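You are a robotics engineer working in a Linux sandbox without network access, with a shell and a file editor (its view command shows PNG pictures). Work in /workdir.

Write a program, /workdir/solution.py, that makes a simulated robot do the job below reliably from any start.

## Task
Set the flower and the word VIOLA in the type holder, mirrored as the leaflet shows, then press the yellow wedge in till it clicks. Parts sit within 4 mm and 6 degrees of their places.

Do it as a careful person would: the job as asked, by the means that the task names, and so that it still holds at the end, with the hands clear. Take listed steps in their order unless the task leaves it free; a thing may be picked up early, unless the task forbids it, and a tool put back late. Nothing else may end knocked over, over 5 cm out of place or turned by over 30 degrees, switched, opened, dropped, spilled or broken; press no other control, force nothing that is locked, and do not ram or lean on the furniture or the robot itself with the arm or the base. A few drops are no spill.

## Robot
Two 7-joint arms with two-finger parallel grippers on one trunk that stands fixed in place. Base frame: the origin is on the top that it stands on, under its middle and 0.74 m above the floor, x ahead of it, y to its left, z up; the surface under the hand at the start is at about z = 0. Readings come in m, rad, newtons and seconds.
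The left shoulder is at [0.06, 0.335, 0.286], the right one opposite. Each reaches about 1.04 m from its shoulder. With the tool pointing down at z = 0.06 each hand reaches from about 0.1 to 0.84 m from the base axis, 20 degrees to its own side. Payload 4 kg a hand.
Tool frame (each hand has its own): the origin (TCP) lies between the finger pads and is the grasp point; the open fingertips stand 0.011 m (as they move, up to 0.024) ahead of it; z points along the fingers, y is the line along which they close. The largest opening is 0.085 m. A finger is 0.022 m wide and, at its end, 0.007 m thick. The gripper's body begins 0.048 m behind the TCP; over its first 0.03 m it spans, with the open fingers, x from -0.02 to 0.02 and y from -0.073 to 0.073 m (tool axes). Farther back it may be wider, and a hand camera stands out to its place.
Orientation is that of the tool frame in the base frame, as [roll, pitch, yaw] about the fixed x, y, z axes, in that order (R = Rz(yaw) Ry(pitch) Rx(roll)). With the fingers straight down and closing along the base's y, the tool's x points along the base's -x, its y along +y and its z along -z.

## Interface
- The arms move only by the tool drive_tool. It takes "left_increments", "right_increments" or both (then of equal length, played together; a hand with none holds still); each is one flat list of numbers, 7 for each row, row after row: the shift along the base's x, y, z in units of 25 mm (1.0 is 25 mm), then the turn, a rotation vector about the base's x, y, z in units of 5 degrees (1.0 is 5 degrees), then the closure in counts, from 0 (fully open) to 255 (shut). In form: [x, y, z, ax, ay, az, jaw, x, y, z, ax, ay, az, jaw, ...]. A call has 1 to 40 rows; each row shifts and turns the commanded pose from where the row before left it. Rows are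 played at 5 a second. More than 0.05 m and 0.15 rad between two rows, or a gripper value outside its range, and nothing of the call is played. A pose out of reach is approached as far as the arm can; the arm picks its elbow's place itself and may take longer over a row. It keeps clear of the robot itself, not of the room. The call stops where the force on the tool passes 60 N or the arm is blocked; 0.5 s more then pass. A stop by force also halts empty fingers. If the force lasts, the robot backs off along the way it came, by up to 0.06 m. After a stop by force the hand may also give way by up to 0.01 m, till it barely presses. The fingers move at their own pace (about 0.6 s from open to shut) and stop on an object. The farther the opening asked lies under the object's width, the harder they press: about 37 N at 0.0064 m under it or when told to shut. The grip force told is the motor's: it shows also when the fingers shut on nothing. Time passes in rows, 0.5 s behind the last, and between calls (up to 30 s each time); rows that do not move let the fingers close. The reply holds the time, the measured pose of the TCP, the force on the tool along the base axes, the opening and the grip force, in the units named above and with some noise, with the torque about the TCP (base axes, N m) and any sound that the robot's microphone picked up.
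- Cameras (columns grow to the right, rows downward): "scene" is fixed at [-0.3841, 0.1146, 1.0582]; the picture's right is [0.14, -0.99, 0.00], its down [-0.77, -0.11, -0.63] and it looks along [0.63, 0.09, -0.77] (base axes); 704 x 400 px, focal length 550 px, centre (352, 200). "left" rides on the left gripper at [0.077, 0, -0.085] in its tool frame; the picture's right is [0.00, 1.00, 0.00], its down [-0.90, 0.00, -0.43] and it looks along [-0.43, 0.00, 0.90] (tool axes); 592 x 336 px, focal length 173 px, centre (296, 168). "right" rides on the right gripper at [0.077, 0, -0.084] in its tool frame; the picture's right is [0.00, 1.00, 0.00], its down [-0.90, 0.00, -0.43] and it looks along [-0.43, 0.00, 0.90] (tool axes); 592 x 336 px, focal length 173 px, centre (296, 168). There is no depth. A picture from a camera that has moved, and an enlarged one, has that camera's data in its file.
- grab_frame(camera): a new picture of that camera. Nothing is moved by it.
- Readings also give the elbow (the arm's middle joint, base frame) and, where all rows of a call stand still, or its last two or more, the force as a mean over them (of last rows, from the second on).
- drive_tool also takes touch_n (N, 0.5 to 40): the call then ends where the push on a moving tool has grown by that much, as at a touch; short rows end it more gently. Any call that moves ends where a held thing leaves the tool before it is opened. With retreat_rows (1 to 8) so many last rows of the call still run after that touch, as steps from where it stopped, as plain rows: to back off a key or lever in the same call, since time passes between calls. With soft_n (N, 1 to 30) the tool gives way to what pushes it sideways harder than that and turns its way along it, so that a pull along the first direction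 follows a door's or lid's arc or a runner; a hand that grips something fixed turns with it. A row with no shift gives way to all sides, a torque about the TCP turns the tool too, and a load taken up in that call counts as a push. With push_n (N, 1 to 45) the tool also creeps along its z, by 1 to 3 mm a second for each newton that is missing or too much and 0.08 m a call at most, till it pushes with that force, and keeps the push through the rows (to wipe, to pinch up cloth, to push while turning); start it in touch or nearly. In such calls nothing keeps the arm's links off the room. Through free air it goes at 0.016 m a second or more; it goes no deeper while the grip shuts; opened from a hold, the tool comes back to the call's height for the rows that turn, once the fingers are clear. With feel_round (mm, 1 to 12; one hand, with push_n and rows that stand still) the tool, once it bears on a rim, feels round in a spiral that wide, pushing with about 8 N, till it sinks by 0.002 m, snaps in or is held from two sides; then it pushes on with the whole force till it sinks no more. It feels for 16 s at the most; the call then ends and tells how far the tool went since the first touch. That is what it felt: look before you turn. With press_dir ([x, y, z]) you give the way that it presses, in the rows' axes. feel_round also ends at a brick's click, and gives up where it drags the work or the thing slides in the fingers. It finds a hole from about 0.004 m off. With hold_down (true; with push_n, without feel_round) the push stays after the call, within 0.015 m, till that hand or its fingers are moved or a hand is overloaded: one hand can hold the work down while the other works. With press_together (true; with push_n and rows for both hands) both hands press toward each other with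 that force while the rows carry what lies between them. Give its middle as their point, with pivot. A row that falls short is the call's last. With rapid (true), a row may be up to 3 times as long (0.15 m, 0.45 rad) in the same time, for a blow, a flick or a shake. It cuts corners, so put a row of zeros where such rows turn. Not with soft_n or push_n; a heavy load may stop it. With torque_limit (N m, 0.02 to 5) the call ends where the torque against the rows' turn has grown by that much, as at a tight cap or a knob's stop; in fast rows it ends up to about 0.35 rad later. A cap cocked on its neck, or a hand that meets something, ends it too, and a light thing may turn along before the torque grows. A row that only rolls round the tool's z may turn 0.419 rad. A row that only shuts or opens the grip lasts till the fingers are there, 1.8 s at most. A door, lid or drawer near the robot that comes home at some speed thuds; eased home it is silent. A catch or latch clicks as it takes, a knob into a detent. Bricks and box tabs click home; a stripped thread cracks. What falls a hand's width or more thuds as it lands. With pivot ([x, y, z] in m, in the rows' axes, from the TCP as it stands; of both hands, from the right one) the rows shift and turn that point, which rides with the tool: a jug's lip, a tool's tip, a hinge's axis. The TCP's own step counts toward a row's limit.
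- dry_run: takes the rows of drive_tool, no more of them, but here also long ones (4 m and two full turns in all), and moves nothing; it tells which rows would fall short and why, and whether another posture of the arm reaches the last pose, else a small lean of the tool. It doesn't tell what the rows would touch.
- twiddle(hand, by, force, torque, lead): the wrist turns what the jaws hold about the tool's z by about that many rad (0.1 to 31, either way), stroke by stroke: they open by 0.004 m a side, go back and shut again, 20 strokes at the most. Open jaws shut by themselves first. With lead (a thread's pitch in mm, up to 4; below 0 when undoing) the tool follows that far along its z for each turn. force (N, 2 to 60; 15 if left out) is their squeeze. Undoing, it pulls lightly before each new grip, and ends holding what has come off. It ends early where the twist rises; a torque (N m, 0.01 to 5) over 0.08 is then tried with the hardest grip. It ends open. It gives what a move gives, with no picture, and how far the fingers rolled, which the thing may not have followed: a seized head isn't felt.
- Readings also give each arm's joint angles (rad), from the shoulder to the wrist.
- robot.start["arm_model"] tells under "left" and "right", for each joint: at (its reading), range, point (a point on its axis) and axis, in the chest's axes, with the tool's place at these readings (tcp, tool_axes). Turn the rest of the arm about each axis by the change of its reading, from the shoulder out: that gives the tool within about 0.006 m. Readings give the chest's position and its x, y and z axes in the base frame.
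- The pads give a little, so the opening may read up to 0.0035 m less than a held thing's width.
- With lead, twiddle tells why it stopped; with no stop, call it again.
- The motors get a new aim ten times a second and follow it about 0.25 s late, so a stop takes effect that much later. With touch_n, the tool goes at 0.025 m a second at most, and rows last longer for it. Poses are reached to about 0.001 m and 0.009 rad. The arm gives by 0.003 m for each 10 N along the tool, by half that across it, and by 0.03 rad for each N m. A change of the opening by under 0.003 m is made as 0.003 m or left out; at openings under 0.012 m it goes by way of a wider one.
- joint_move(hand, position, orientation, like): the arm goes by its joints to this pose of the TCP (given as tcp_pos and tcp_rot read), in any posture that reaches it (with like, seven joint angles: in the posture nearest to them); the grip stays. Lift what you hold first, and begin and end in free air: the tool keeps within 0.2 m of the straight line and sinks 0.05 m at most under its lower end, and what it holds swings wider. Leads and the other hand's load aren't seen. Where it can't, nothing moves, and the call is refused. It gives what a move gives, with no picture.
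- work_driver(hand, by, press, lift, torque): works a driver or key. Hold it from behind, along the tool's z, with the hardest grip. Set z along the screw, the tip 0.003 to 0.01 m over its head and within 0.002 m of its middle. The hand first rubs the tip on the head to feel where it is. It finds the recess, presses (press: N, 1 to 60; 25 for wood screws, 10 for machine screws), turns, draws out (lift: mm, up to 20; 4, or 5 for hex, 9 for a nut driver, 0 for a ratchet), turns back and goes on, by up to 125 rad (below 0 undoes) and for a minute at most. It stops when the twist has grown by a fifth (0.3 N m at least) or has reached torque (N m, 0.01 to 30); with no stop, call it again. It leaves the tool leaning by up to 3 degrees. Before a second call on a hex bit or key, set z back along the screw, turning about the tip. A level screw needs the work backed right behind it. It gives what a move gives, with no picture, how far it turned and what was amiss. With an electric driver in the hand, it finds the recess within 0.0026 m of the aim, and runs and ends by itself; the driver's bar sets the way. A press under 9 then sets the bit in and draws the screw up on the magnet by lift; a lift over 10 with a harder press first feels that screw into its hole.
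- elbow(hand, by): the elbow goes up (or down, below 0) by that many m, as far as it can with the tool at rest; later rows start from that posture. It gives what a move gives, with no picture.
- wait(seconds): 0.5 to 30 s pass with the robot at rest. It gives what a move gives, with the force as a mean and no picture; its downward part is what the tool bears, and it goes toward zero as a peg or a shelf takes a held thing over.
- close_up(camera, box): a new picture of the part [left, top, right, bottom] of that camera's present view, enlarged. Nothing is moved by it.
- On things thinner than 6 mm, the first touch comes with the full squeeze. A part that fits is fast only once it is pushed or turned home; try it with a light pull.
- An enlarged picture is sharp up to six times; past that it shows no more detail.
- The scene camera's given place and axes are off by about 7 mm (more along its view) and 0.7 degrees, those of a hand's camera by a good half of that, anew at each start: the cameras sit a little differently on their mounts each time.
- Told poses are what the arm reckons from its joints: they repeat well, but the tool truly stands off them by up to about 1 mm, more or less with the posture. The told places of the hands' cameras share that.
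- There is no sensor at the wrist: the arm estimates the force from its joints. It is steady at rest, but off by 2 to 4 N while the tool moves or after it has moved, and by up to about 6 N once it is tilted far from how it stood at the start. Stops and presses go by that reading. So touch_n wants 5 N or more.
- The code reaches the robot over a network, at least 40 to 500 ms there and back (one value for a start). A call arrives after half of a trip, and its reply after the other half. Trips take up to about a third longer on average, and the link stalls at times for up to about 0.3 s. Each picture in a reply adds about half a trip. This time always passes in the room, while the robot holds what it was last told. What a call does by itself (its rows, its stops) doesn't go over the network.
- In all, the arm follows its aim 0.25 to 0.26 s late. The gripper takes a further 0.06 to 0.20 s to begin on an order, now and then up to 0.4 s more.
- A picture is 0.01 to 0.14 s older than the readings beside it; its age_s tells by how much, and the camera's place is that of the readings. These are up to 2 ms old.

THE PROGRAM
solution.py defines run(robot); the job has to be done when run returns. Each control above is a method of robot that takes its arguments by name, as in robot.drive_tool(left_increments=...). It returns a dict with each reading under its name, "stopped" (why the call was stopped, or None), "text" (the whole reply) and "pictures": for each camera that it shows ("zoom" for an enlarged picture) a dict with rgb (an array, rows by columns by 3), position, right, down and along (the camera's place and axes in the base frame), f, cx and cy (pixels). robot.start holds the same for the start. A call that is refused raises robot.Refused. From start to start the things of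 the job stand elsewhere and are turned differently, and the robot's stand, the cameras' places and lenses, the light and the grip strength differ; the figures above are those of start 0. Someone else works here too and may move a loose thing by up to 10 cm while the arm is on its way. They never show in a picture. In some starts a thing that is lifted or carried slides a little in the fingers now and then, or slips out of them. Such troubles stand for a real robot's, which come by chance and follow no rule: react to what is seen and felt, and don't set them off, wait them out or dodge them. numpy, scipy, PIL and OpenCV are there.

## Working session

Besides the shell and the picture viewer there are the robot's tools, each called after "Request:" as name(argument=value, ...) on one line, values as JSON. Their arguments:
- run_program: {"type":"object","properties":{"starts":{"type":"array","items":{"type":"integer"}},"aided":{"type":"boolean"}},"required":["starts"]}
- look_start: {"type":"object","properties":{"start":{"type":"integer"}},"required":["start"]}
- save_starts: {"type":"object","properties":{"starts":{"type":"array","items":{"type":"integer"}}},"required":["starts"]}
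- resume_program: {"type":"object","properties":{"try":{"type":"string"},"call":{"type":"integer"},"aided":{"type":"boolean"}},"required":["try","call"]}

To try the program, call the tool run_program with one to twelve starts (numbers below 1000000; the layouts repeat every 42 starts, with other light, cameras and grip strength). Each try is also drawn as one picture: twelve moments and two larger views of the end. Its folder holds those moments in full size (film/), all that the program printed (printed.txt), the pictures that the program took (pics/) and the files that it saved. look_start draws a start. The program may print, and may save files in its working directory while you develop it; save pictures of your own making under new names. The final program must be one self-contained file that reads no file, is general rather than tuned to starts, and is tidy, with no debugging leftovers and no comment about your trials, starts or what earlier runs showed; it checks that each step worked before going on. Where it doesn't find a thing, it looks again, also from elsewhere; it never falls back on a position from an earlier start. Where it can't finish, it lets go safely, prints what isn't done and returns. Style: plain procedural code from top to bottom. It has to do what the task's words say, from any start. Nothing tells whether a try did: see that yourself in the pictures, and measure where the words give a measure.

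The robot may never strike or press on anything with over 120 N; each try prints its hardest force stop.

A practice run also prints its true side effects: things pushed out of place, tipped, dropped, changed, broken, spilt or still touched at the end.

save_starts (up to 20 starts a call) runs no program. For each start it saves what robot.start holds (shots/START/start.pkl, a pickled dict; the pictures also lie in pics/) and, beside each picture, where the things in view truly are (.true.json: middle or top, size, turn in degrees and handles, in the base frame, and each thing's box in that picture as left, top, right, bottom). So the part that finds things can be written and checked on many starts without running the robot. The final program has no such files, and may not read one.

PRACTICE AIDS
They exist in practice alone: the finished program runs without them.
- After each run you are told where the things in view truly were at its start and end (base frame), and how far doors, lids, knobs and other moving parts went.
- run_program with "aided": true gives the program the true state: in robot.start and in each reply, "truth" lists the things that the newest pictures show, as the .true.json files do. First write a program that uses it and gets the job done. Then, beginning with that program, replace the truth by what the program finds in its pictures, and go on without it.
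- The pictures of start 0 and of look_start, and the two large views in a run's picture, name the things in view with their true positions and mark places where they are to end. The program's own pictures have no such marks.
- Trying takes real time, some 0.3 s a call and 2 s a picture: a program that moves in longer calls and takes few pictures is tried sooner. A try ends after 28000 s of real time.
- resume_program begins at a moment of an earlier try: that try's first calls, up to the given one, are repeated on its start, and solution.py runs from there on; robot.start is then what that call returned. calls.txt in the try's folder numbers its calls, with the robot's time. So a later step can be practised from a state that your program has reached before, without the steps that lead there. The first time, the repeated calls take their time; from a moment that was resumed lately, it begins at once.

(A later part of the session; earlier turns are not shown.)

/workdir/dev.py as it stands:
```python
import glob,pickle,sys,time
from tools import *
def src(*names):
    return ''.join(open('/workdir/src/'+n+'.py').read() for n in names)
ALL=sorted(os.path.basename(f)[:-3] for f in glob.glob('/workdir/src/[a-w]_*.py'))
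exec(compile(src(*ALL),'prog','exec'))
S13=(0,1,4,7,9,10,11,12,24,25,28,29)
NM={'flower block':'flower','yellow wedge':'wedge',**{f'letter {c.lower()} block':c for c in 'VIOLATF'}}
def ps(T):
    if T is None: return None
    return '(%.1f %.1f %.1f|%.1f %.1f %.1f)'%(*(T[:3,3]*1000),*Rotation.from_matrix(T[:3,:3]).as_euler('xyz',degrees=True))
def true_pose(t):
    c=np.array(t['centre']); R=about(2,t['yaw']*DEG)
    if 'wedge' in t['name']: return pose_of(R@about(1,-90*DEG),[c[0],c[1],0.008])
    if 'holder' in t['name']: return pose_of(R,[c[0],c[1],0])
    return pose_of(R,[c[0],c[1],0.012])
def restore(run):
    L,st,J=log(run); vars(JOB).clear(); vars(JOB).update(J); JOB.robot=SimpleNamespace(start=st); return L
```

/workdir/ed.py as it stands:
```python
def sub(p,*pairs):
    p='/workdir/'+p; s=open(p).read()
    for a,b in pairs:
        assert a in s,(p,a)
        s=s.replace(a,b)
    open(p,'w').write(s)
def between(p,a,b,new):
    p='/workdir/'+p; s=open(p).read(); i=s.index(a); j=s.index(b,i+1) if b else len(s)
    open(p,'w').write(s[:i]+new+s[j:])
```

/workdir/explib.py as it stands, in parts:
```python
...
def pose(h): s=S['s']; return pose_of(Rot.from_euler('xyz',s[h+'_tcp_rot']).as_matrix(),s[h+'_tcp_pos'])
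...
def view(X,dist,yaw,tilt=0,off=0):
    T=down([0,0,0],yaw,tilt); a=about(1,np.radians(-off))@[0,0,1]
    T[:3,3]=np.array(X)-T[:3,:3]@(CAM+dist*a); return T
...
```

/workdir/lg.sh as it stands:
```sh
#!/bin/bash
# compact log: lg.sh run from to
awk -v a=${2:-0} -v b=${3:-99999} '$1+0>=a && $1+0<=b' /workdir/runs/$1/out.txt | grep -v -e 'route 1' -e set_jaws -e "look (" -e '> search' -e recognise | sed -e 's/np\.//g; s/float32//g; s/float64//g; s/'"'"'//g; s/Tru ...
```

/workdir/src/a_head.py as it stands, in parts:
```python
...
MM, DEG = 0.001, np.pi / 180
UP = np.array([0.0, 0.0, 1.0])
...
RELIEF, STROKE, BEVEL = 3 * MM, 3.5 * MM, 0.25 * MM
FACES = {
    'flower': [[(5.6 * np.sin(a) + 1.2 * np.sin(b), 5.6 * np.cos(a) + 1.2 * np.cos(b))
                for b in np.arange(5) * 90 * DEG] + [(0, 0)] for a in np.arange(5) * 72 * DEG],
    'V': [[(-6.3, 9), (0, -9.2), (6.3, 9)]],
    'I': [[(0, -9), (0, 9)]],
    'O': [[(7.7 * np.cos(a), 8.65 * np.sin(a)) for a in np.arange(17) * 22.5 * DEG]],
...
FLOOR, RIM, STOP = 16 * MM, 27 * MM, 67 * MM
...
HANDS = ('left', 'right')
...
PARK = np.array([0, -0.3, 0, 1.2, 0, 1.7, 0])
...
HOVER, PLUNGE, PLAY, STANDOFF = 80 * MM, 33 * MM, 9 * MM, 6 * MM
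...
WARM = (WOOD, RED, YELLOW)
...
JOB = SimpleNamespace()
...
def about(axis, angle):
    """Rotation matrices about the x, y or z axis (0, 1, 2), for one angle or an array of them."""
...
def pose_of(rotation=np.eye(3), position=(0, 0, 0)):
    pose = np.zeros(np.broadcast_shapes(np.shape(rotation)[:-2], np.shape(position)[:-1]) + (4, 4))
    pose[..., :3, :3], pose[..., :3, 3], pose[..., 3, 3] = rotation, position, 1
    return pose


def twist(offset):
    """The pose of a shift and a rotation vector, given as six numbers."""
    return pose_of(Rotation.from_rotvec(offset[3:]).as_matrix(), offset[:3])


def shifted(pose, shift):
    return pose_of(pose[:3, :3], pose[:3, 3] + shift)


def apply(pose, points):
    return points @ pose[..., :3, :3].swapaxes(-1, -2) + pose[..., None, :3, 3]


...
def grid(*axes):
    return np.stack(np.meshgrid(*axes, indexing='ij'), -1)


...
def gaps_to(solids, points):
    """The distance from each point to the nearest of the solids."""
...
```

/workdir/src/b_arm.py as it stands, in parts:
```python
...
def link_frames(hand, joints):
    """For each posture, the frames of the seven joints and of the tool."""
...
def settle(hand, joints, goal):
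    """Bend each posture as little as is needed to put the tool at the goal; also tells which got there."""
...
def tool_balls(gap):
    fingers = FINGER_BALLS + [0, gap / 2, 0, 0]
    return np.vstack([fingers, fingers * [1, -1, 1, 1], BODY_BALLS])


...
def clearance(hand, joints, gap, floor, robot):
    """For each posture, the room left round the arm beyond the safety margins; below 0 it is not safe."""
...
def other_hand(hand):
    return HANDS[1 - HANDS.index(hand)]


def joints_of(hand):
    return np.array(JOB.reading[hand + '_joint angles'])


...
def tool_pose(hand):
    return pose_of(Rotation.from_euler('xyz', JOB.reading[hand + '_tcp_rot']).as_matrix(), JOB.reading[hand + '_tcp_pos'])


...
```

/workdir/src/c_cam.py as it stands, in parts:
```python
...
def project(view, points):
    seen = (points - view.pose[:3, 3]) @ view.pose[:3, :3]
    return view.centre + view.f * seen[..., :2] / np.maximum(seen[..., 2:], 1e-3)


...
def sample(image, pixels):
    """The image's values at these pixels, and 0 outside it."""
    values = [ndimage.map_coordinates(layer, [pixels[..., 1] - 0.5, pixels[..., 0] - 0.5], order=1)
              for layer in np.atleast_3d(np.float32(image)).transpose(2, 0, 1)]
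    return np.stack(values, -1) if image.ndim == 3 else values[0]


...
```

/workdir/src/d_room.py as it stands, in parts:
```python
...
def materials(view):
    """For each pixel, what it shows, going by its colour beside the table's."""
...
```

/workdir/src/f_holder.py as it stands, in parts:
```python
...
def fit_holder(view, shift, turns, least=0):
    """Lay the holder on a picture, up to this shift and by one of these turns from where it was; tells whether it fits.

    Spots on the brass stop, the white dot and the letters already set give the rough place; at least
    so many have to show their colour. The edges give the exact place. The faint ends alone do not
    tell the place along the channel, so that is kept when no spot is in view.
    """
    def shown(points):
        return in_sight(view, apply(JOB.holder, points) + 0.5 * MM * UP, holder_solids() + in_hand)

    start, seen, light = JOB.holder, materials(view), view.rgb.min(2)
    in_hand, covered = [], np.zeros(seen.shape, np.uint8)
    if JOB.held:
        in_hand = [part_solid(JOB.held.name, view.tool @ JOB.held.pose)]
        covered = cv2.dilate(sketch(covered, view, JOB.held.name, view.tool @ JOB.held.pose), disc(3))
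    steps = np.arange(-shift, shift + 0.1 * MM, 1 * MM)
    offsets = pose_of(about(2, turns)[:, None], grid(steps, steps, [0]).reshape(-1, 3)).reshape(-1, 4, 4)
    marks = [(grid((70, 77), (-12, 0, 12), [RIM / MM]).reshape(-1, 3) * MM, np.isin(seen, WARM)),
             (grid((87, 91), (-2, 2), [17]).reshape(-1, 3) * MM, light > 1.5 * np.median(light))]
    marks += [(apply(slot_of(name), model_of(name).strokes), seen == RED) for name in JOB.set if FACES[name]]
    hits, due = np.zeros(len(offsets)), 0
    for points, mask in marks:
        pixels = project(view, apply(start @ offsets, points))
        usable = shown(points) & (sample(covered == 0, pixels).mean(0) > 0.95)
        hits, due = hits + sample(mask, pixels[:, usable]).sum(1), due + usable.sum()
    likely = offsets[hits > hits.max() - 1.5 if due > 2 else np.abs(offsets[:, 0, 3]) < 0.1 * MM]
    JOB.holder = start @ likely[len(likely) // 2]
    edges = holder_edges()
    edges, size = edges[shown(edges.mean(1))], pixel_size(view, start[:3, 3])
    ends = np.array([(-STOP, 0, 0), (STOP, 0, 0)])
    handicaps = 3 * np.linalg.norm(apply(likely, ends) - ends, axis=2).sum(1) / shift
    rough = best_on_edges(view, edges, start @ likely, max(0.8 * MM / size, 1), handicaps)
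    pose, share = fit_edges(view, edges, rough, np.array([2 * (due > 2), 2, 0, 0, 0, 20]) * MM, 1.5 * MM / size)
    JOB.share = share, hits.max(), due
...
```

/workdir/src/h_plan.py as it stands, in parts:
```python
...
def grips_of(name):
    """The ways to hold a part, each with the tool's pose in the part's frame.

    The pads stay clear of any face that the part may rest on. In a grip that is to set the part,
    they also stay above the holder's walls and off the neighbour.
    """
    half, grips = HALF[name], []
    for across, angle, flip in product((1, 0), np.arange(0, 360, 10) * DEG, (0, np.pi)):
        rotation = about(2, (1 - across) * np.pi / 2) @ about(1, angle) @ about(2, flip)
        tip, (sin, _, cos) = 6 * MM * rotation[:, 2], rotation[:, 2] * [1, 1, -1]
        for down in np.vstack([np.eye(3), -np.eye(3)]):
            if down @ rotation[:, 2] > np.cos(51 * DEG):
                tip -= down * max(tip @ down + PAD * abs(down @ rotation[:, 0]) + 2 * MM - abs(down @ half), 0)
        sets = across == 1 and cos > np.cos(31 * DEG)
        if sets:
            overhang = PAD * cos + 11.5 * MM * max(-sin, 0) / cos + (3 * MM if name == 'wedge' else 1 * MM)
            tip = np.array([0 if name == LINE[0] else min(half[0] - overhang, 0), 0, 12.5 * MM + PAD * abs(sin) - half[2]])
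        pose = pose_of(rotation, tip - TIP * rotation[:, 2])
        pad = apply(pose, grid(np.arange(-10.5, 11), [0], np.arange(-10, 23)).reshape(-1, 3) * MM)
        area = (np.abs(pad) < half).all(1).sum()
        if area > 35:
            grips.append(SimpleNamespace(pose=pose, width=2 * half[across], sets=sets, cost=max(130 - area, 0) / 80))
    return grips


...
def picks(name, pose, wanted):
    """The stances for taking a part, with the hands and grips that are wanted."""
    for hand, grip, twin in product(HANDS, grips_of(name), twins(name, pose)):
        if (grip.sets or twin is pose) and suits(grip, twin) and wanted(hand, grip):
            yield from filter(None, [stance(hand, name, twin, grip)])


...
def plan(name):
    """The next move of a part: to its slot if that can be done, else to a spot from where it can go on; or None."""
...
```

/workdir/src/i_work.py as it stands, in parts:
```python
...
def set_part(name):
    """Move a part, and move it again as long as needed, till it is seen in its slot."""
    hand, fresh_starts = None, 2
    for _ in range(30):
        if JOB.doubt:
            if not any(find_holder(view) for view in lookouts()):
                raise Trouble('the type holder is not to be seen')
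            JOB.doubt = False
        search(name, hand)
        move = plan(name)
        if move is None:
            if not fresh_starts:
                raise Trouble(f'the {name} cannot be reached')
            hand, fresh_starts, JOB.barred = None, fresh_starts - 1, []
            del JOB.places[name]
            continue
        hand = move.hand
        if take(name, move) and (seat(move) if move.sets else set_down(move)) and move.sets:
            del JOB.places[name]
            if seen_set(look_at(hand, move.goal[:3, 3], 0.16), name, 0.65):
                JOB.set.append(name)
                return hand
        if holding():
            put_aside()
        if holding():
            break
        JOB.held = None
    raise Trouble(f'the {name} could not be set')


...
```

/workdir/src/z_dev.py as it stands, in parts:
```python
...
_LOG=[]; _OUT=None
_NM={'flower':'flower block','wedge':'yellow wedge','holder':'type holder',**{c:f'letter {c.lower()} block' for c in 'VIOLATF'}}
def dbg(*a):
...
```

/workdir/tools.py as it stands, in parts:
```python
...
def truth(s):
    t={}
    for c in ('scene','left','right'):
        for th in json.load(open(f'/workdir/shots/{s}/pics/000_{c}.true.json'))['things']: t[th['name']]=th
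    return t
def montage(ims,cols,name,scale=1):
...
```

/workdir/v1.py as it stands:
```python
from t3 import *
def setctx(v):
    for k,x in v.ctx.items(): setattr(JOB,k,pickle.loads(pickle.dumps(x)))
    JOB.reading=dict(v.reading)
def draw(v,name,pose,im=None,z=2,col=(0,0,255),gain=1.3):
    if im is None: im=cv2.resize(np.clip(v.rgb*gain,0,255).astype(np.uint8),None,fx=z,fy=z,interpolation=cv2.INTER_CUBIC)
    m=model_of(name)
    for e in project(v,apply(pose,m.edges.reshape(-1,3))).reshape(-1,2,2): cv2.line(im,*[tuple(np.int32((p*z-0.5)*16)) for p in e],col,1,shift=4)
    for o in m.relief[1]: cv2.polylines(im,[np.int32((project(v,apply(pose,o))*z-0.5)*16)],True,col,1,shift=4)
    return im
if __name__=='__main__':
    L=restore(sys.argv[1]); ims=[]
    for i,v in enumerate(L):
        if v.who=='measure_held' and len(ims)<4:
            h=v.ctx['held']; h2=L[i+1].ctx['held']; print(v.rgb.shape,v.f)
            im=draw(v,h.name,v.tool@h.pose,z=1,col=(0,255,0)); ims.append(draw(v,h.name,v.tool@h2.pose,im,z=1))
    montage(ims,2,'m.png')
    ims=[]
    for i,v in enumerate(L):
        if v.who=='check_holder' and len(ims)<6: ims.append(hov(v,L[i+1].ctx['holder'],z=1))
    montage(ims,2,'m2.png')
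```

```bash
cd /workdir && cat t3.py; W=220 ./lg.sh 020_start14 0 40 | head -30; echo; grep -n "wedge" runs/020_start14/out.txt | cut -c1-250 | head -30
```

```text
from dev import *
PAL=np.array([[0,90,90],[220,170,110],[255,0,0],[255,255,0],[60,60,60]],np.uint8)
def overlay(v,name,pose,half=50,z=3):
    c=project(v,pose[:3,3]).astype(int); im=cv2.resize(np.clip(v.rgb*1.3,0,255).astype(np.uint8),None,fx=z,fy=z,interpolation=cv2.INTER_CUBIC)
    m=model_of(name)
    for e in project(v,apply(pose,m.edges.reshape(-1,3))).reshape(-1,2,2): cv2.line(im,*[tuple(np.int32((p*z-0.5)*16)) for p in e],(0,0,255),1,shift=4)
    for o in m.relief[1]: cv2.polylines(im,[np.int32((project(v,apply(pose,o))*z-0.5)*16)],True,(0,255,255),1,shift=4)
    im=cv2.copyMakeBorder(im,*[half*z]*4,0); return im[c[1]*z:(c[1]+2*half)*z,c[0]*z:(c[0]+2*half)*z]
if __name__=='__main__':
  ims=[]; rng=np.random.default_rng(0); E=[]
  kinds=[(n,np.eye(3)) for n in WIDTHS]+[('wedge',about(1,-90*DEG))]
  for s in S13:
    L=restore(f'013_start{s}'); JOB.tints={}
    V=[v for v in L if v.f<200]; learn_tint(V[1]); learn_tint(V[3]); T=truth(s); out=[]
    for v in L:
        if getattr(v,'what','') in NM:
            tp=true_pose(T[v.what]); t=time.time()
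            name,pose,q=recognise(v,tp[:3,3]+np.r_[rng.normal(0,.003,2),0],kinds); t=time.time()-t
            d=(pose-tp)[:3,3]*1000; a=apart(pose,tp)[1]/DEG
            if name in 'IO': a=min(a,180-a)
            F=JOB.fitted; nxt=[f for f in F[1:] if not(f[1]==name and (name in 'IO' or apart(f[2],pose)[1]<0.3))]
            mg=1-nxt[0][0]/F[0][0] if nxt else 1
            E.append((name,*d[:2],a,q,F[0][3],mg,t))
            if name!=NM[v.what] or a>3 or np.hypot(*d[:2])>6: print(s,v.what,name,d.round(1),round(a,1),round(q,2),[(f[1],round(f[4]*1e6),round(f[3],2)) for f in F])
            if s in (0,4,9,11): ims.append(overlay(v,name,pose,42,2))
  for n in HALF:
    A=np.array([e[1:] for e in E if e[0]==n]); print(n,'dxy rms',np.sqrt((A[:,:2]**2).mean(0)).round(1),'ang max',A[:,2].max().round(1),'q',A[:,3].min().round(2),A[:,3].mean().round(2),'share',A[:,4].min().round(2),'margin',A[:,5].min().round(3),A[:,5].mean().round(3),'t',A[:,6].mean().round(2))
  montage(ims,9,'m.png')
def hov(v,pose,z=2,gain=1.6,E=None):
    im=cv2.resize(np.clip(v.rgb*gain,0,255).astype(np.uint8),None,fx=z,fy=z,interpolation=cv2.INTER_CUBIC)
    for e in project(v,apply(pose,(holder_edges() if E is None else E).reshape(-1,3))).reshape(-1,2,2): cv2.circle(im,tuple(np.int32((e.mean(0)*z-0.5)*16)),20,(255,0,255),-1,shift=4)
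    return im
  11.1 travel (l, True, [0.0, -0.3, 0.0, 1.2, 0.0, 1.7, 0.0], (341.5 328.4 617.6|-179.9 -31.2 0.1)) 
  19.3 travel (r, True, [0.0, -0.3, 0.0, 1.2, 0.0, 1.7, 0.0], (341.8 -328.9 618.2|-179.8 -31.0 -0.2)) 
  19.3 travel (l, True, [0.0, -0.3, 0.0, 1.2, 0.0, 1.7, 0.0], (341.5 328.4 617.6|-179.9 -31.1 0.2)) 
  19.3 travel (r, True, [0.0, -0.3, 0.0, 1.2, 0.0, 1.7, 0.0], (341.8 -328.9 618.2|-179.8 -31.0 -0.2)) 
  19.3 calibrate (left, True, (0.1 1.3 -3.2|0.6 0.2 -0.2)) 
  21.7 travel (l, True, [0.0, -0.1, 0.0, 1.35, 0.0, 1.9, 0.0], (313.8 328.5 493.7|-179.9 0.6 0.1)) 
  21.7 calibrate (right, True, (0.5 -4.7 4.3|0.3 0.2 -0.1)) 
  24.1 travel (r, True, [0.0, -0.1, 0.0, 1.35, 0.0, 1.9, 0.0], (313.7 -328.2 493.5|-179.8 0.4 0.0)) 
  24.1 fit_holder (True, [0.81, 10.0, 10.0], (324.0 132.6 -0.0|-0.0 -0.0 135.1), TE(1.0 1.6|0.1) z14.0) 
  24.1 fit_holder (True, [0.81, 10.0, 10.0], (324.0 132.6 -0.0|-0.0 -0.0 135.1), TE(1.0 1.6|0.1) z14.0) 
  24.1 identify [461.0, 158.0] False None [(V, (461.0 158.2 11.8|-0.0 -0.0 -28.7), 0.88, TE(1.0 1.2|-0.7) z13.0)]
  24.1 identify [161.0, 327.0] True None [(wedge, (159.9 327.2 7.8|-96.8 -90.0 0.0), 0.95, TE(0.9 1.2|-0.8) z8.0)]
  24.1 identify [388.0, 293.0] False None [(flower, (387.3 293.4 11.8|-0.0 0.0 25.8), 0.85, TE(1.3 1.4|-0.2) z13.0)]
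  24.1 identify [438.0, 399.0] False None [(T, (437.9 398.5 11.8|-0.0 0.0 -130.0), 0.8, )]
  24.1 identify [313.0, 324.0] False None [(O, (312.6 323.7 11.8|-0.0 -0.0 112.6), 0.74, TE(1.6 0.7|0.6) z13.0)]
  24.1 identify [367.0, 204.0] False None [(L, (367.1 204.9 11.8|0.0 -0.0 -149.8), 0.82, TE(1.1 0.9|0.2) z13.0)]
  24.1 identify [218.0, 88.0] False None [(A, (217.6 87.3 11.8|-0.0 0.0 9.2), 0.75, TE(0.6 1.3|0.2) z13.0)]
  24.1 identify [141.0, 101.0] False None [(F, (141.5 101.7 11.8|-0.0 -0.0 -140.8), 0.73, )]
  24.1 identify [293.0, 266.0] False None [(I, (292.8 266.4 11.8|0.0 -0.0 108.1), 0.68, TE(0.8 1.4|0.1) z13.0)]
  24.1 identify [-256.0, -168.0] True None []
  24.1 plan (flower, right, sets, 28, 0, 0, (387.3 293.4 11.8|-0.0 0.0 25.8), (284.3 172.1 28.0|-0.0 -0.0 135.1), 1.8) 
  35.7 travel (l, True, [0.0, -0.3, 0.0, 1.2, 0.0, 1.7, 0.0], (341.6 328.5 618.4|-179.9 -30.9 0.1)) 
  35.7 route 2 

28:  24.1 recognise ('wedge', 4, 0, 1098, 0.95, 0.91) 
29:  24.1 identify [161.0, 327.0] True None [('wedge', '(159.9 327.2 7.8|-96.8 -90.0 0.0)', 0.95, 'TE(0.9 1.2|-0.8) z8.0')]
53:  24.1 recognise ('wedge', 4, 0, 805, 0.71, 0.56) 
260: 237.1 > search ('wedge', None)
261: 237.1 plan ('wedge', 'left', 'STAGE', 28, 50, -40, '(159.9 327.2 7.8|-96.8 -90.0 0.0)', '(400.0 250.0 14.8|0.0 0.0 90.0)', 5.3) cpu 3.9
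268: 256.9 recognise ('wedge', 4, 0, 1025, 0.97, 0.79) 
269: 256.9 identify [159.0, 327.0] True None [('wedge', '(158.9 325.7 7.8|-96.8 -90.0 0.0)', 0.97, 'TE(-0.1 -0.3|-0.8) z8.0')]
277: 260.4 take ('wedge', False) 
278: 260.4 > search ('wedge', 'left')
280: 260.4 > search ('wedge', None)
290: 271.4 recognise ('wedge', 4, 0, 1103, 0.94, 0.93) 
291: 271.4 identify [161.0, 327.0] True None [('wedge', '(159.6 327.1 7.8|-97.0 -90.0 0.0)', 0.94, 'TE(0.6 1.1|-1.0) z8.0')]
292: 271.4 plan ('wedge', 'left', 'STAGE', 28, 50, -40, '(159.6 327.1 7.8|-97.0 -90.0 0.0)', '(400.0 250.0 14.8|0.0 0.0 90.0)', 5.3) cpu 3.5
299: 287.4 recognise ('wedge', 4, 0, 973, 0.96, 0.5) 
300: 287.4 identify [159.0, 327.0] True None [('wedge', '(158.9 325.6 7.8|-96.2 -90.0 0.0)', 0.96, 'TE(-0.1 -0.4|-0.2) z8.0')]
308: 290.9 take ('wedge', False) 
309: 290.9 > search ('wedge', 'left')
311: 290.9 > search ('wedge', None)
321: 302.0 recognise ('wedge', 4, 0, 1099, 0.95, 0.93) 
322: 302.0 identify [162.0, 327.0] True None [('wedge', '(160.3 327.2 7.8|-96.6 -90.0 0.0)', 0.95, 'TE(1.3 1.2|-0.6) z8.0')]
323: 302.0 plan ('wedge', 'left', 'STAGE', 28, 50, -40, '(160.3 327.2 7.8|-96.6 -90.0 0.0)', '(400.0 250.0 14.8|0.0 0.0 90.0)', 5.3) cpu 3.5
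330: 318.0 recognise ('wedge', 4, 0, 995, 0.96, 0.65) 
331: 318.0 identify [159.0, 327.0] True None [('wedge', '(159.0 325.8 7.8|-96.0 -90.0 0.0)', 0.96, 'TE(-0.0 -0.2|-0.0) z8.0')]
339: 321.5 take ('wedge', False) 
340: 321.5 > search ('wedge', 'left')
```

```bash
cd /workdir && sed -n 261,280p runs/020_start14/out.txt | sed -e 's/np\.//g; s/float32//g; s/float64//g' | cut -c1-420; python - <<'P'
from v1 import *
L=restore('020_start14')
ims=[v.rgb for v in L if v.who=='survey'][:4]
for v in L:
    if v.who=='look_again' and 250<v.t<260: ims.append(v.rgb); print(v.reading)
montage(ims,2,'m.png')
P
```

```text
 237.1 plan ('wedge', 'left', 'STAGE', 28, 50, -40, '(159.9 327.2 7.8|-96.8 -90.0 0.0)', '(400.0 250.0 14.8|0.0 0.0 90.0)', 5.3) cpu 3.9
 237.1 set_jaws ('l', (37.0), 0.037, 0.1) 
 237.1 route 2 
 246.9 travel ('r', True, [0.0, -0.3, 0.0, 1.2, 0.0, 1.7, 0.0], '(341.3 -329.3 618.3|-179.8 -31.2 0.0)') 
 246.9 route 1 
 256.9 travel ('l', True, [-0.84, 0.68, 0.34, 2.43, -0.47, 1.02, -2.94], '(161.5 340.9 105.3|-179.8 -50.1 -97.1)') 
 256.9 look ('42l', 'look_again') 
 256.9 recognise ('wedge', 4, 0, 1025, 0.97, 0.79) 
 256.9 identify [159.0, 327.0] True None [('wedge', '(158.9 325.7 7.8|-96.8 -90.0 0.0)', 0.97, 'TE(-0.1 -0.3|-0.8) z8.0')]
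 256.9    TEXT drive_tool ["left hand out of reach, approached as far as the arm can: row 2 (row 2: the arm would meet the robot's body; short by 0.016 m and 0.0 rad)"]
 258.7 drive ('l', 'z58.3', 'err', [1.2, 1.3, 32.7], 'F', [1.1, -1.2, 1.7], 'gap', 0.037, '', {}) 
 258.7    TEXT drive_tool ["left hand out of reach, approached as far as the arm can: row 1 (row 1: the arm would meet the robot's body; short by 0.005 m and 0.0 rad)"]
 259.5 drive ('l', 'z25.3', 'err', [1.2, 1.2, 65.8], 'F', [1.0, -1.3, 1.7], 'gap', 0.037, '', {'touch_n': 7}) 
 259.5 set_jaws ('l', (37.0), 0.037, 0.1) 
 259.5    TEXT drive_tool ["left hand out of reach, approached as far as the arm can: row 1 (row 1: the arm would meet the robot's body; short by 0.014 m and 0.0 rad)"]
 260.4 drive ('l', 'z105.3', 'err', [1.2, 1.2, -14.2], 'F', [0.8, -1.2, 1.7], 'gap', 0.037, '', {}) 
 260.4 take ('wedge', False) 
 260.4 > search ('wedge', 'left')
 260.4 plan NOPLAN 
 260.4 > search ('wedge', None)
{'t': 256.9, 'left_tcp_pos': [0.1615, 0.3409, 0.1053], 'left_tcp_rot': [-3.138, -0.874, -1.695], 'left_contact_force': [2.3, -0.9, 1.6], 'left_torque': [0.05, 0.18, -0.55], 'left_finger_gap': 0.037, 'left_finger_force': 0.1, 'left_joint angles': [-0.798, 0.686, 0.396, 2.428, -0.49, 1.035, -2.896], 'left_elbow': [0.243, 0.5261, 0.6101], 'right_tcp_pos': [0.3416, -0.329, 0.618], 'right_tcp_rot': [-3.14, -0.543, 0.002], 'right_contact_force': [1.3, 0.4, 1.4], 'right_torque': [0.15, 0.06, 0.16], 'right_finger_gap': 0.037, 'right_finger_force': 0.1, 'right_joint angles': [0.03, -0.302, 0.016, 1.203, 0.009, 1.698, -0.005], 'right_elbow': [-0.0649, -0.3391, 0.6881]}
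```

View /workdir/runs/020_start14/film.png

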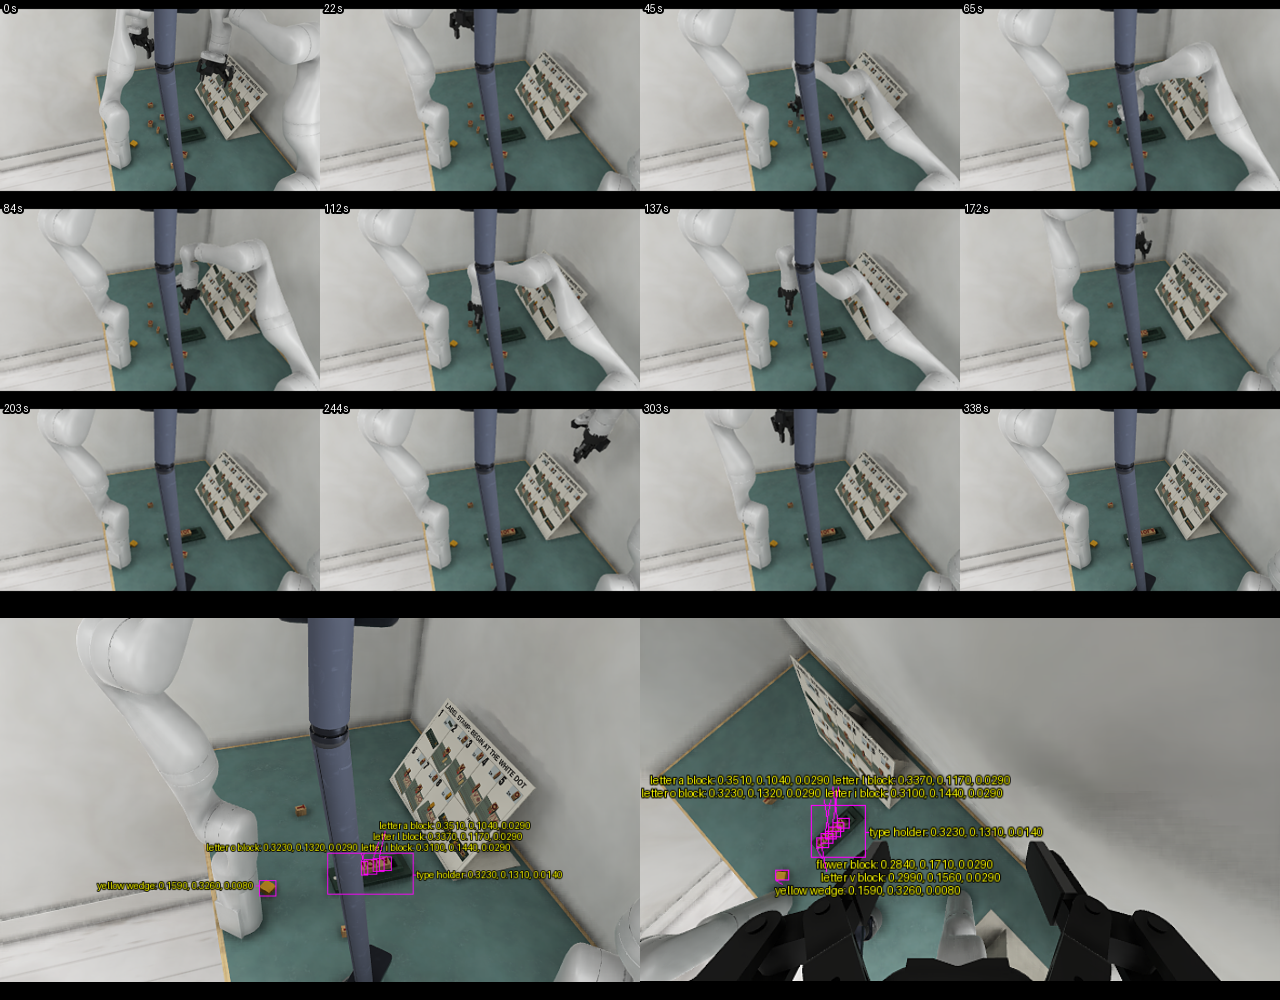

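```bash
cd /workdir && python - <<'P'
from ed import *
sub('src/h_plan.py',
("""    for across, angle, flip in product((1, 0), np.arange(0, 360, 10) * DEG, (0, np.pi)):
        rotation = about(2, (1 - across) * np.pi / 2) @ about(1, angle) @ about(2, flip)
        tip, (sin, _, cos) = 6 * MM * rotation[:, 2], rotation[:, 2] * [1, 1, -1]
""","""    for across, angle, flip in product((1, 0, 2), np.arange(0, 360, 10) * DEG, (0, np.pi)):
        rotation = [about(2, 90 * DEG), np.eye(3), about(0, 90 * DEG)][across] @ about(1, angle) @ about(2, flip)
        relief = RELIEF if across == 2 and FACES[name] else 0
        tip, (sin, _, cos) = 6 * MM * rotation[:, 2] + relief / 2 * UP, rotation[:, 2] * [1, 1, -1]
"""),
("width=2 * half[across], sets=sets, cost=max(130 - area, 0) / 80))","width=2 * half[across] + relief, sets=sets,\n                                         cost=max(130 - area, 0) / 80))"))
P
cat > t21.py <<'P'
from v1 import *
L=restore('020_start14'); v=[v for v in L if v.who=='look_again' and 250<v.t<260][0]; setctx(v); JOB.barred=[]
q=joints_of('left'); 
low=shifted(tool_pose('left'),-0.014*UP); q2=settle('left',q[None],low)[0]
robot=JOB.parked['right']; fr=link_frames('left',q2); balls=tool_balls(0.037)
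c=apply(fr[:,7],balls[:,:3])[0]
for i,s in enumerate(robot):
    g=gaps_to([s],c)-balls[:,3]; print(i,g.min().round(4),(balls[g.argmin()]*1000).round())
print(clearance('left',q2,0.037,-1,robot))
print(fr[0,:,:3,3].round(3))
JOB.places['wedge']=pose_of(about(2,-96.8*DEG)@about(1,-90*DEG),(0.159,0.326,0.008))
for h in HANDS: JOB.reading[h+'_joint angles']=PARK
def tilt(T): return np.degrees(np.arccos(min(1,-T[2,2])))*np.sign(T[2,0])
for p in picks('wedge',JOB.places['wedge'],lambda h,g:True): print(p.hand,round(p.grip.width*1000),tilt(p.pose@p.grip.pose).round(),p.costs.min().round(2),clearance(p.hand,p.joints,p.grip.width+PLAY,-1,JOB.parked[other_hand(p.hand)]).max().round(3))
for k in range(3):
    m=plan('wedge'); print(m.hand,m.grip.width,tilt(m.start@m.grip.pose),tilt(m.goal@m.grip.pose),ps(m.goal),m.cost); JOB.barred.append((m.hand,m.start@m.grip.pose))
P
OMP_NUM_THREADS=1 python t21.py
```

```text
0 0.3022 [ 7. 22. 19.  5.]
1 0.3012 [ 7. 22. 19.  5.]
2 0.3298 [ 7. 22. 19.  5.]
3 0.0145 [  0.  32. -24.  17.]
4 0.0395 [ 81.   0. -99.  20.]
5 0.6063 [ 7. 22. 19.  5.]
6 0.6144 [ 7. 22. 19.  5.]
7 0.6195 [ 7. 22. 19.  5.]
8 0.7841 [ 81.   0. -99.  20.]
9 0.7005 [ 81.   0. -99.  20.]
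[0.00853706]
[[0.06  0.33  0.158]
 [0.056 0.334 0.286]
 [0.149 0.44  0.442]
 [0.252 0.54  0.596]
 [0.212 0.563 0.393]
 [0.19  0.577 0.29 ]
 [0.175 0.449 0.182]
 [0.161 0.341 0.091]]
left 28 50.0 2.66 0.007
left 30 30.0 2.39 0.005
left 30 -30.0 1.91 0.034
left 30 40.0 1.39 0.027
left 30 -40.0 1.64 0.035
left 30 50.0 1.26 0.035
right 30 -10.0 1.65 0.0
right 30 -20.0 1.3 0.022
right 30 30.0 1.84 0.005
right 30 -30.0 1.36 0.034
right 30 40.0 1.44 0.027
right 30 -40.0 1.7 0.035
right 30 50.0 1.63 0.035
left 0.028 50.00000000000001 -40.00000000000001 (400.0 250.0 14.8|0.0 0.0 90.0) 5.399222291795399
right 0.03 -20.00000000000001 -20.00000000000001 (250.0 350.0 7.8|-120.0 -90.0 0.0) 2.958496986695808
left 0.03 39.99999999999999 39.99999999999999 (250.0 350.0 7.8|-90.0 -90.0 0.0) 3.2329238132553457<sys>:0: UserWarning: Gimbal lock detected. Setting third angle to zero since it is not possible to uniquely determine all angles.
```

```bash
cd /workdir && cat > t22.py <<'P'
from v1 import *
ims=[]
for run in sorted(glob.glob('runs/020*')+glob.glob('runs/019*')):
    L=restore(run[5:])
    for v in L:
        if v.who=='find_holder' and 'type holder' in v.truth:
            tp=true_pose(v.truth['type holder'])
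            g=grid(np.arange(35,-35,-0.5)*MM,np.arange(-110,110,0.5)*MM,[0.022])[:,:,0][...,[1,0,2]]
            im=np.clip(sample(v.rgb,project(v,apply(tp,g.reshape(-1,3))).reshape(*g.shape[:2],2))*1.2,0,255).astype(np.uint8)
            cv2.putText(im,run[9:]+' '+v.name+' '+str((between(tp,v.pose)[:3,3]*100).round()),(3,14),0,0.45,(255,255,0),1); ims.append(im); break
montage(ims,3,'m.png')
P
OMP_NUM_THREADS=1 python t22.py
```

```text
(no output)
```

View /workdir/m.png

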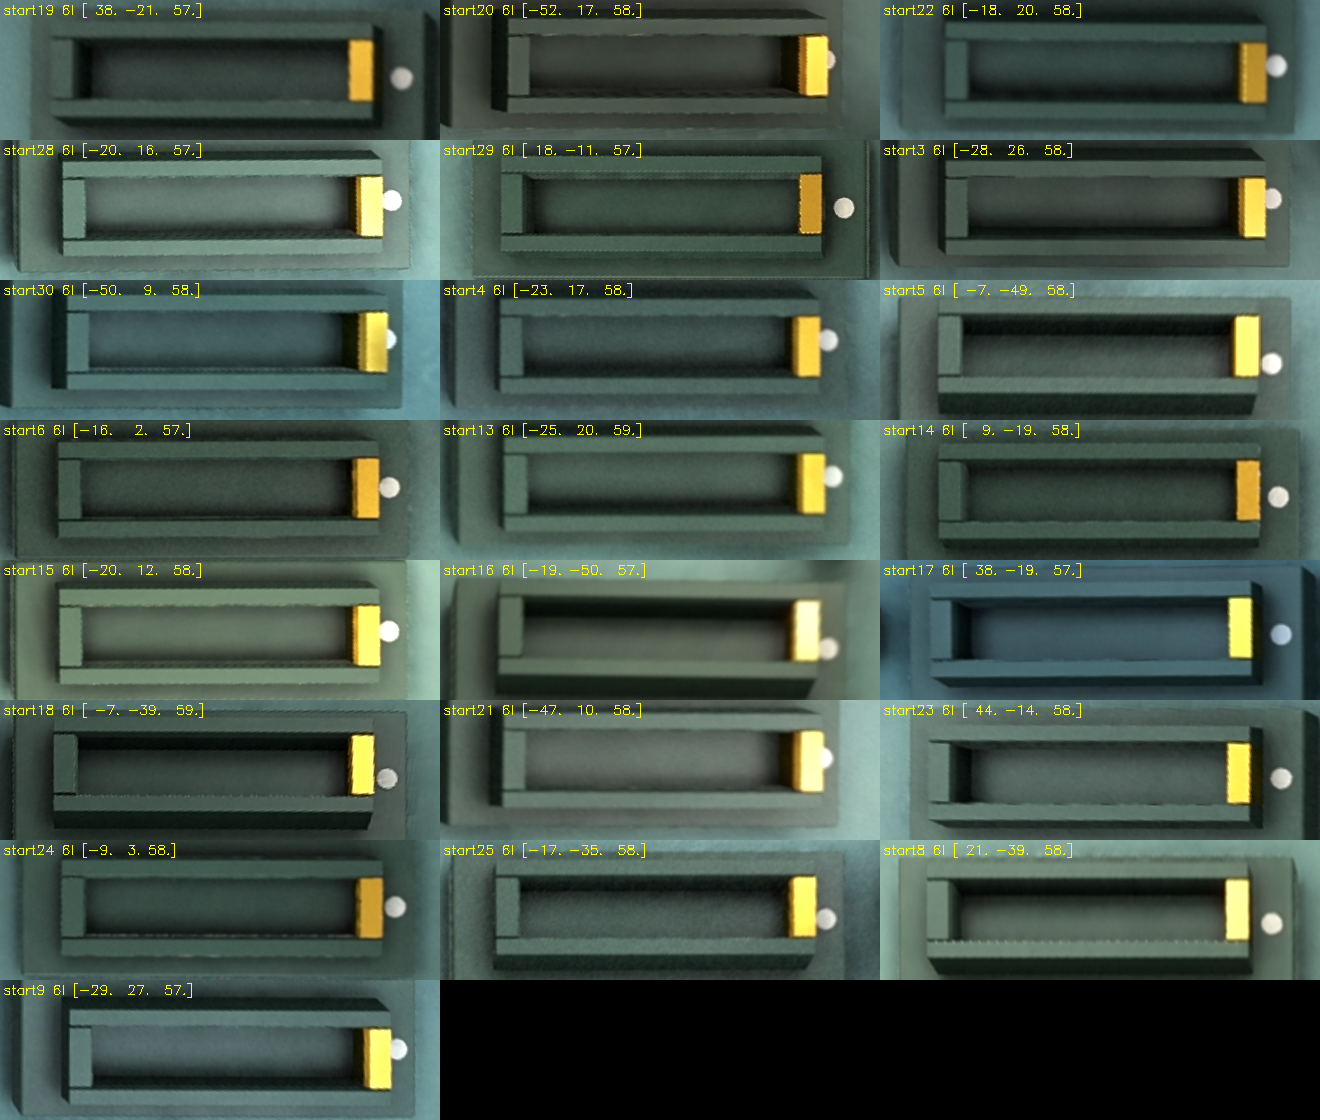

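```bash
cd /workdir && cp -r src /tmp/src_bak1 && cat > t23.py <<'P'
# replay find_holder's fit on logged close views
from v1 import *
np.random.seed(1); E=[]
for run in sorted(sum([glob.glob('runs/'+a+'*') for a in sys.argv[1:]],[])):
    run=run[5:]; L=restore(run); n=0
    for v in L:
        if v.who=='find_holder' and 'type holder' in v.truth and n<3:
            n+=1
            setctx(v); JOB.set=list(JOB.set); tp=true_pose(v.truth['type holder'])
            for flip in (0,np.pi):
                JOB.holder=tp@twist(np.r_[np.random.uniform(-.015,.015,2),0,0,0,flip+np.random.uniform(-.08,.08)])
                turns=np.arange(-8,9,2)*DEG
                r=fit_holder(v,28*MM,np.r_[turns,turns+np.pi],5.5); s1=JOB.share
                r=r and fit_holder(v,SECOND*MM,turns/8); d=between(tp,JOB.holder)
                e=[d[0,3]*1000,d[1,3]*1000,np.degrees(np.arctan2(d[1,0],d[0,0]))]
                if r: E.append(e)
                if not r or max(map(abs,e))>4.5: print(run,v.name,len(JOB.set),flip>0,r,np.round(e,1),np.round(s1,2),np.round(JOB.share,2),(between(tp,v.pose)[:3,3]*100).round())
E=np.array(E); print(len(E),np.sqrt((E**2).mean(0)).round(2),np.abs(E).max(0).round(1))
P
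sed -i 's/^np.random.seed(1); E=\[\]/np.random.seed(1); E=[]; SECOND=float(os.environ.get("S",2))/' t23.py
(OMP_NUM_THREADS=1 python t23.py 020 > a.txt 2>&1 &  OMP_NUM_THREADS=1 python t23.py 018 019 > b.txt 2>&1; wait); cat a.txt b.txt
```

```text
020_start13 6l 0 False True [0.  5.1 0.1] [ 0.88 10.   10.  ] [ 0.88 10.   10.  ] [-25.  20.  59.]
020_start13 6l 0 True True [0.  5.1 0.1] [ 0.88 10.   10.  ] [ 0.88 10.   10.  ] [-25.  20.  59.]
020_start13 50l 5 False True [-0.   5.8  0.1] [ 0.83 45.21 48.  ] [ 0.83 46.83 48.  ] [-25.  20.  59.]
020_start13 50l 5 True True [-0.   5.8  0.1] [ 0.83 47.68 50.  ] [ 0.83 46.83 48.  ] [-25.  20.  59.]
020_start16 6l 0 True True [-13.2  -3.4  -0.8] [ 0.83  8.32 10.  ] [ 0.83  7.64 10.  ] [-19. -50.  57.]
020_start16 29l 0 False True [-12.7  -3.5  -0.8] [ 0.81 10.   10.  ] [ 0.81 10.   10.  ] [-19. -50.  57.]
020_start16 29l 0 True True [-12.7  -3.5  -0.8] [ 0.81 10.   10.  ] [ 0.81 10.   10.  ] [-19. -50.  57.]
020_start21 6l 0 False True [-2.8  5.6 -0.4] [ 0.73  9.68 10.  ] [ 0.74  9.36 10.  ] [-47.  10.  58.]
020_start21 6l 0 True True [-2.8  5.6 -0.4] [ 0.74  9.4  10.  ] [ 0.74  9.36 10.  ] [-47.  10.  58.]
020_start8 6l 0 False True [-4.5 -3.2  0.1] [ 0.84 10.   10.  ] [ 0.84 10.   10.  ] [ 21. -39.  58.]
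020_start8 6l 0 True True [-4.5 -3.2  0.1] [ 0.84 10.   10.  ] [ 0.84 10.   10.  ] [ 21. -39.  58.]
34 [4.42 3.11 0.32] [13.2  5.8  0.8]
018_start11 6l 0 False True [-0.8  5.  -0.1] [ 0.89 10.   10.  ] [ 0.89 10.   10.  ] [-15.  21.  58.]
018_start11 6l 0 True True [-0.8  5.  -0.1] [ 0.89 10.   10.  ] [ 0.89 10.   10.  ] [-15.  21.  58.]
019_start30 6l 0 False True [-0.9  4.8 -0. ] [0.87 8.15 9.  ] [0.87 8.   8.  ] [-50.   9.  58.]
019_start30 6l 0 True True [-0.9  4.8 -0. ] [ 0.86  8.09 10.  ] [0.87 8.   8.  ] [-50.   9.  58.]
48 [1.54 3.03 0.27] [2.9 5.  0.6]
```

```bash
cd /workdir && python - <<'P'
from ed import *
sub('src/f_holder.py',
("""    start, seen, light = JOB.holder, materials(view), view.rgb.min(2)
""","""    start, seen, white = JOB.holder, materials(view), view.rgb.min(2) > 1.5 * np.median(view.rgb.min(2))
"""),
("""    marks = [(grid((70, 77), (-12, 0, 12), [RIM / MM]).reshape(-1, 3) * MM, np.isin(seen, WARM)),
             (grid((87, 91), (-2, 2), [17]).reshape(-1, 3) * MM, light > 1.5 * np.median(light))]
""","""    brass = np.isin(seen, WARM) | (view.rgb[..., 0] > 220)
    marks = [(grid((70, 77), (-12, 0, 12), [RIM / MM]).reshape(-1, 3) * MM, brass),
             (grid((87, 91), (-2, 2), [17]).reshape(-1, 3) * MM, white)]
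"""),
("""    likely = offsets""","""    beside_dot = grid((86, 92), (-10, 10), [17]).reshape(-1, 3) * MM
    hits -= sample(brass & (covered == 0), project(view, apply(start @ offsets, beside_dot[shown(beside_dot)]))).sum(1)
    likely = offsets"""))
P
(OMP_NUM_THREADS=1 python t23.py 020 > a.txt 2>&1 &  OMP_NUM_THREADS=1 python t23.py 018 019 > b.txt 2>&1; wait); cat a.txt b.txt
```

```text
020_start13 6l 0 False True [0.  5.1 0.1] [ 0.88 10.   10.  ] [ 0.88 10.   10.  ] [-25.  20.  59.]
020_start13 6l 0 True True [0.  5.1 0.1] [ 0.88 10.   10.  ] [ 0.88 10.   10.  ] [-25.  20.  59.]
020_start13 50l 5 False True [-0.   5.8  0.1] [ 0.83 44.21 48.  ] [ 0.83 45.49 48.  ] [-25.  20.  59.]
020_start13 50l 5 True True [-0.   5.8  0.1] [ 0.83 45.75 50.  ] [ 0.83 45.48 48.  ] [-25.  20.  59.]
020_start21 6l 0 False True [-2.8  5.6 -0.4] [ 0.73 10.   10.  ] [ 0.74 10.   10.  ] [-47.  10.  58.]
020_start21 6l 0 True True [-2.8  5.6 -0.4] [ 0.74  8.   10.  ] [ 0.74 10.   10.  ] [-47.  10.  58.]
020_start8 6l 0 False True [-4.5 -3.2  0.1] [ 0.84 10.   10.  ] [ 0.84 10.   10.  ] [ 21. -39.  58.]
020_start8 6l 0 True True [-4.5 -3.2  0.1] [ 0.84 10.   10.  ] [ 0.84 10.   10.  ] [ 21. -39.  58.]
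34 [2.28 3.13 0.31] [4.5 5.8 0.8]
018_start11 6l 0 False True [-0.8  5.  -0.1] [ 0.89 10.   10.  ] [ 0.89 10.   10.  ] [-15.  21.  58.]
018_start11 6l 0 True True [-0.8  5.  -0.1] [ 0.89 10.   10.  ] [ 0.89 10.   10.  ] [-15.  21.  58.]
019_start30 6l 0 False True [-0.9  4.8 -0. ] [0.87 8.15 9.  ] [0.87 8.   8.  ] [-50.   9.  58.]
019_start30 6l 0 True True [-0.9  4.8 -0. ] [ 0.87  6.09 10.  ] [0.87 8.   8.  ] [-50.   9.  58.]
48 [1.54 3.03 0.27] [2.9 5.  0.6]
```

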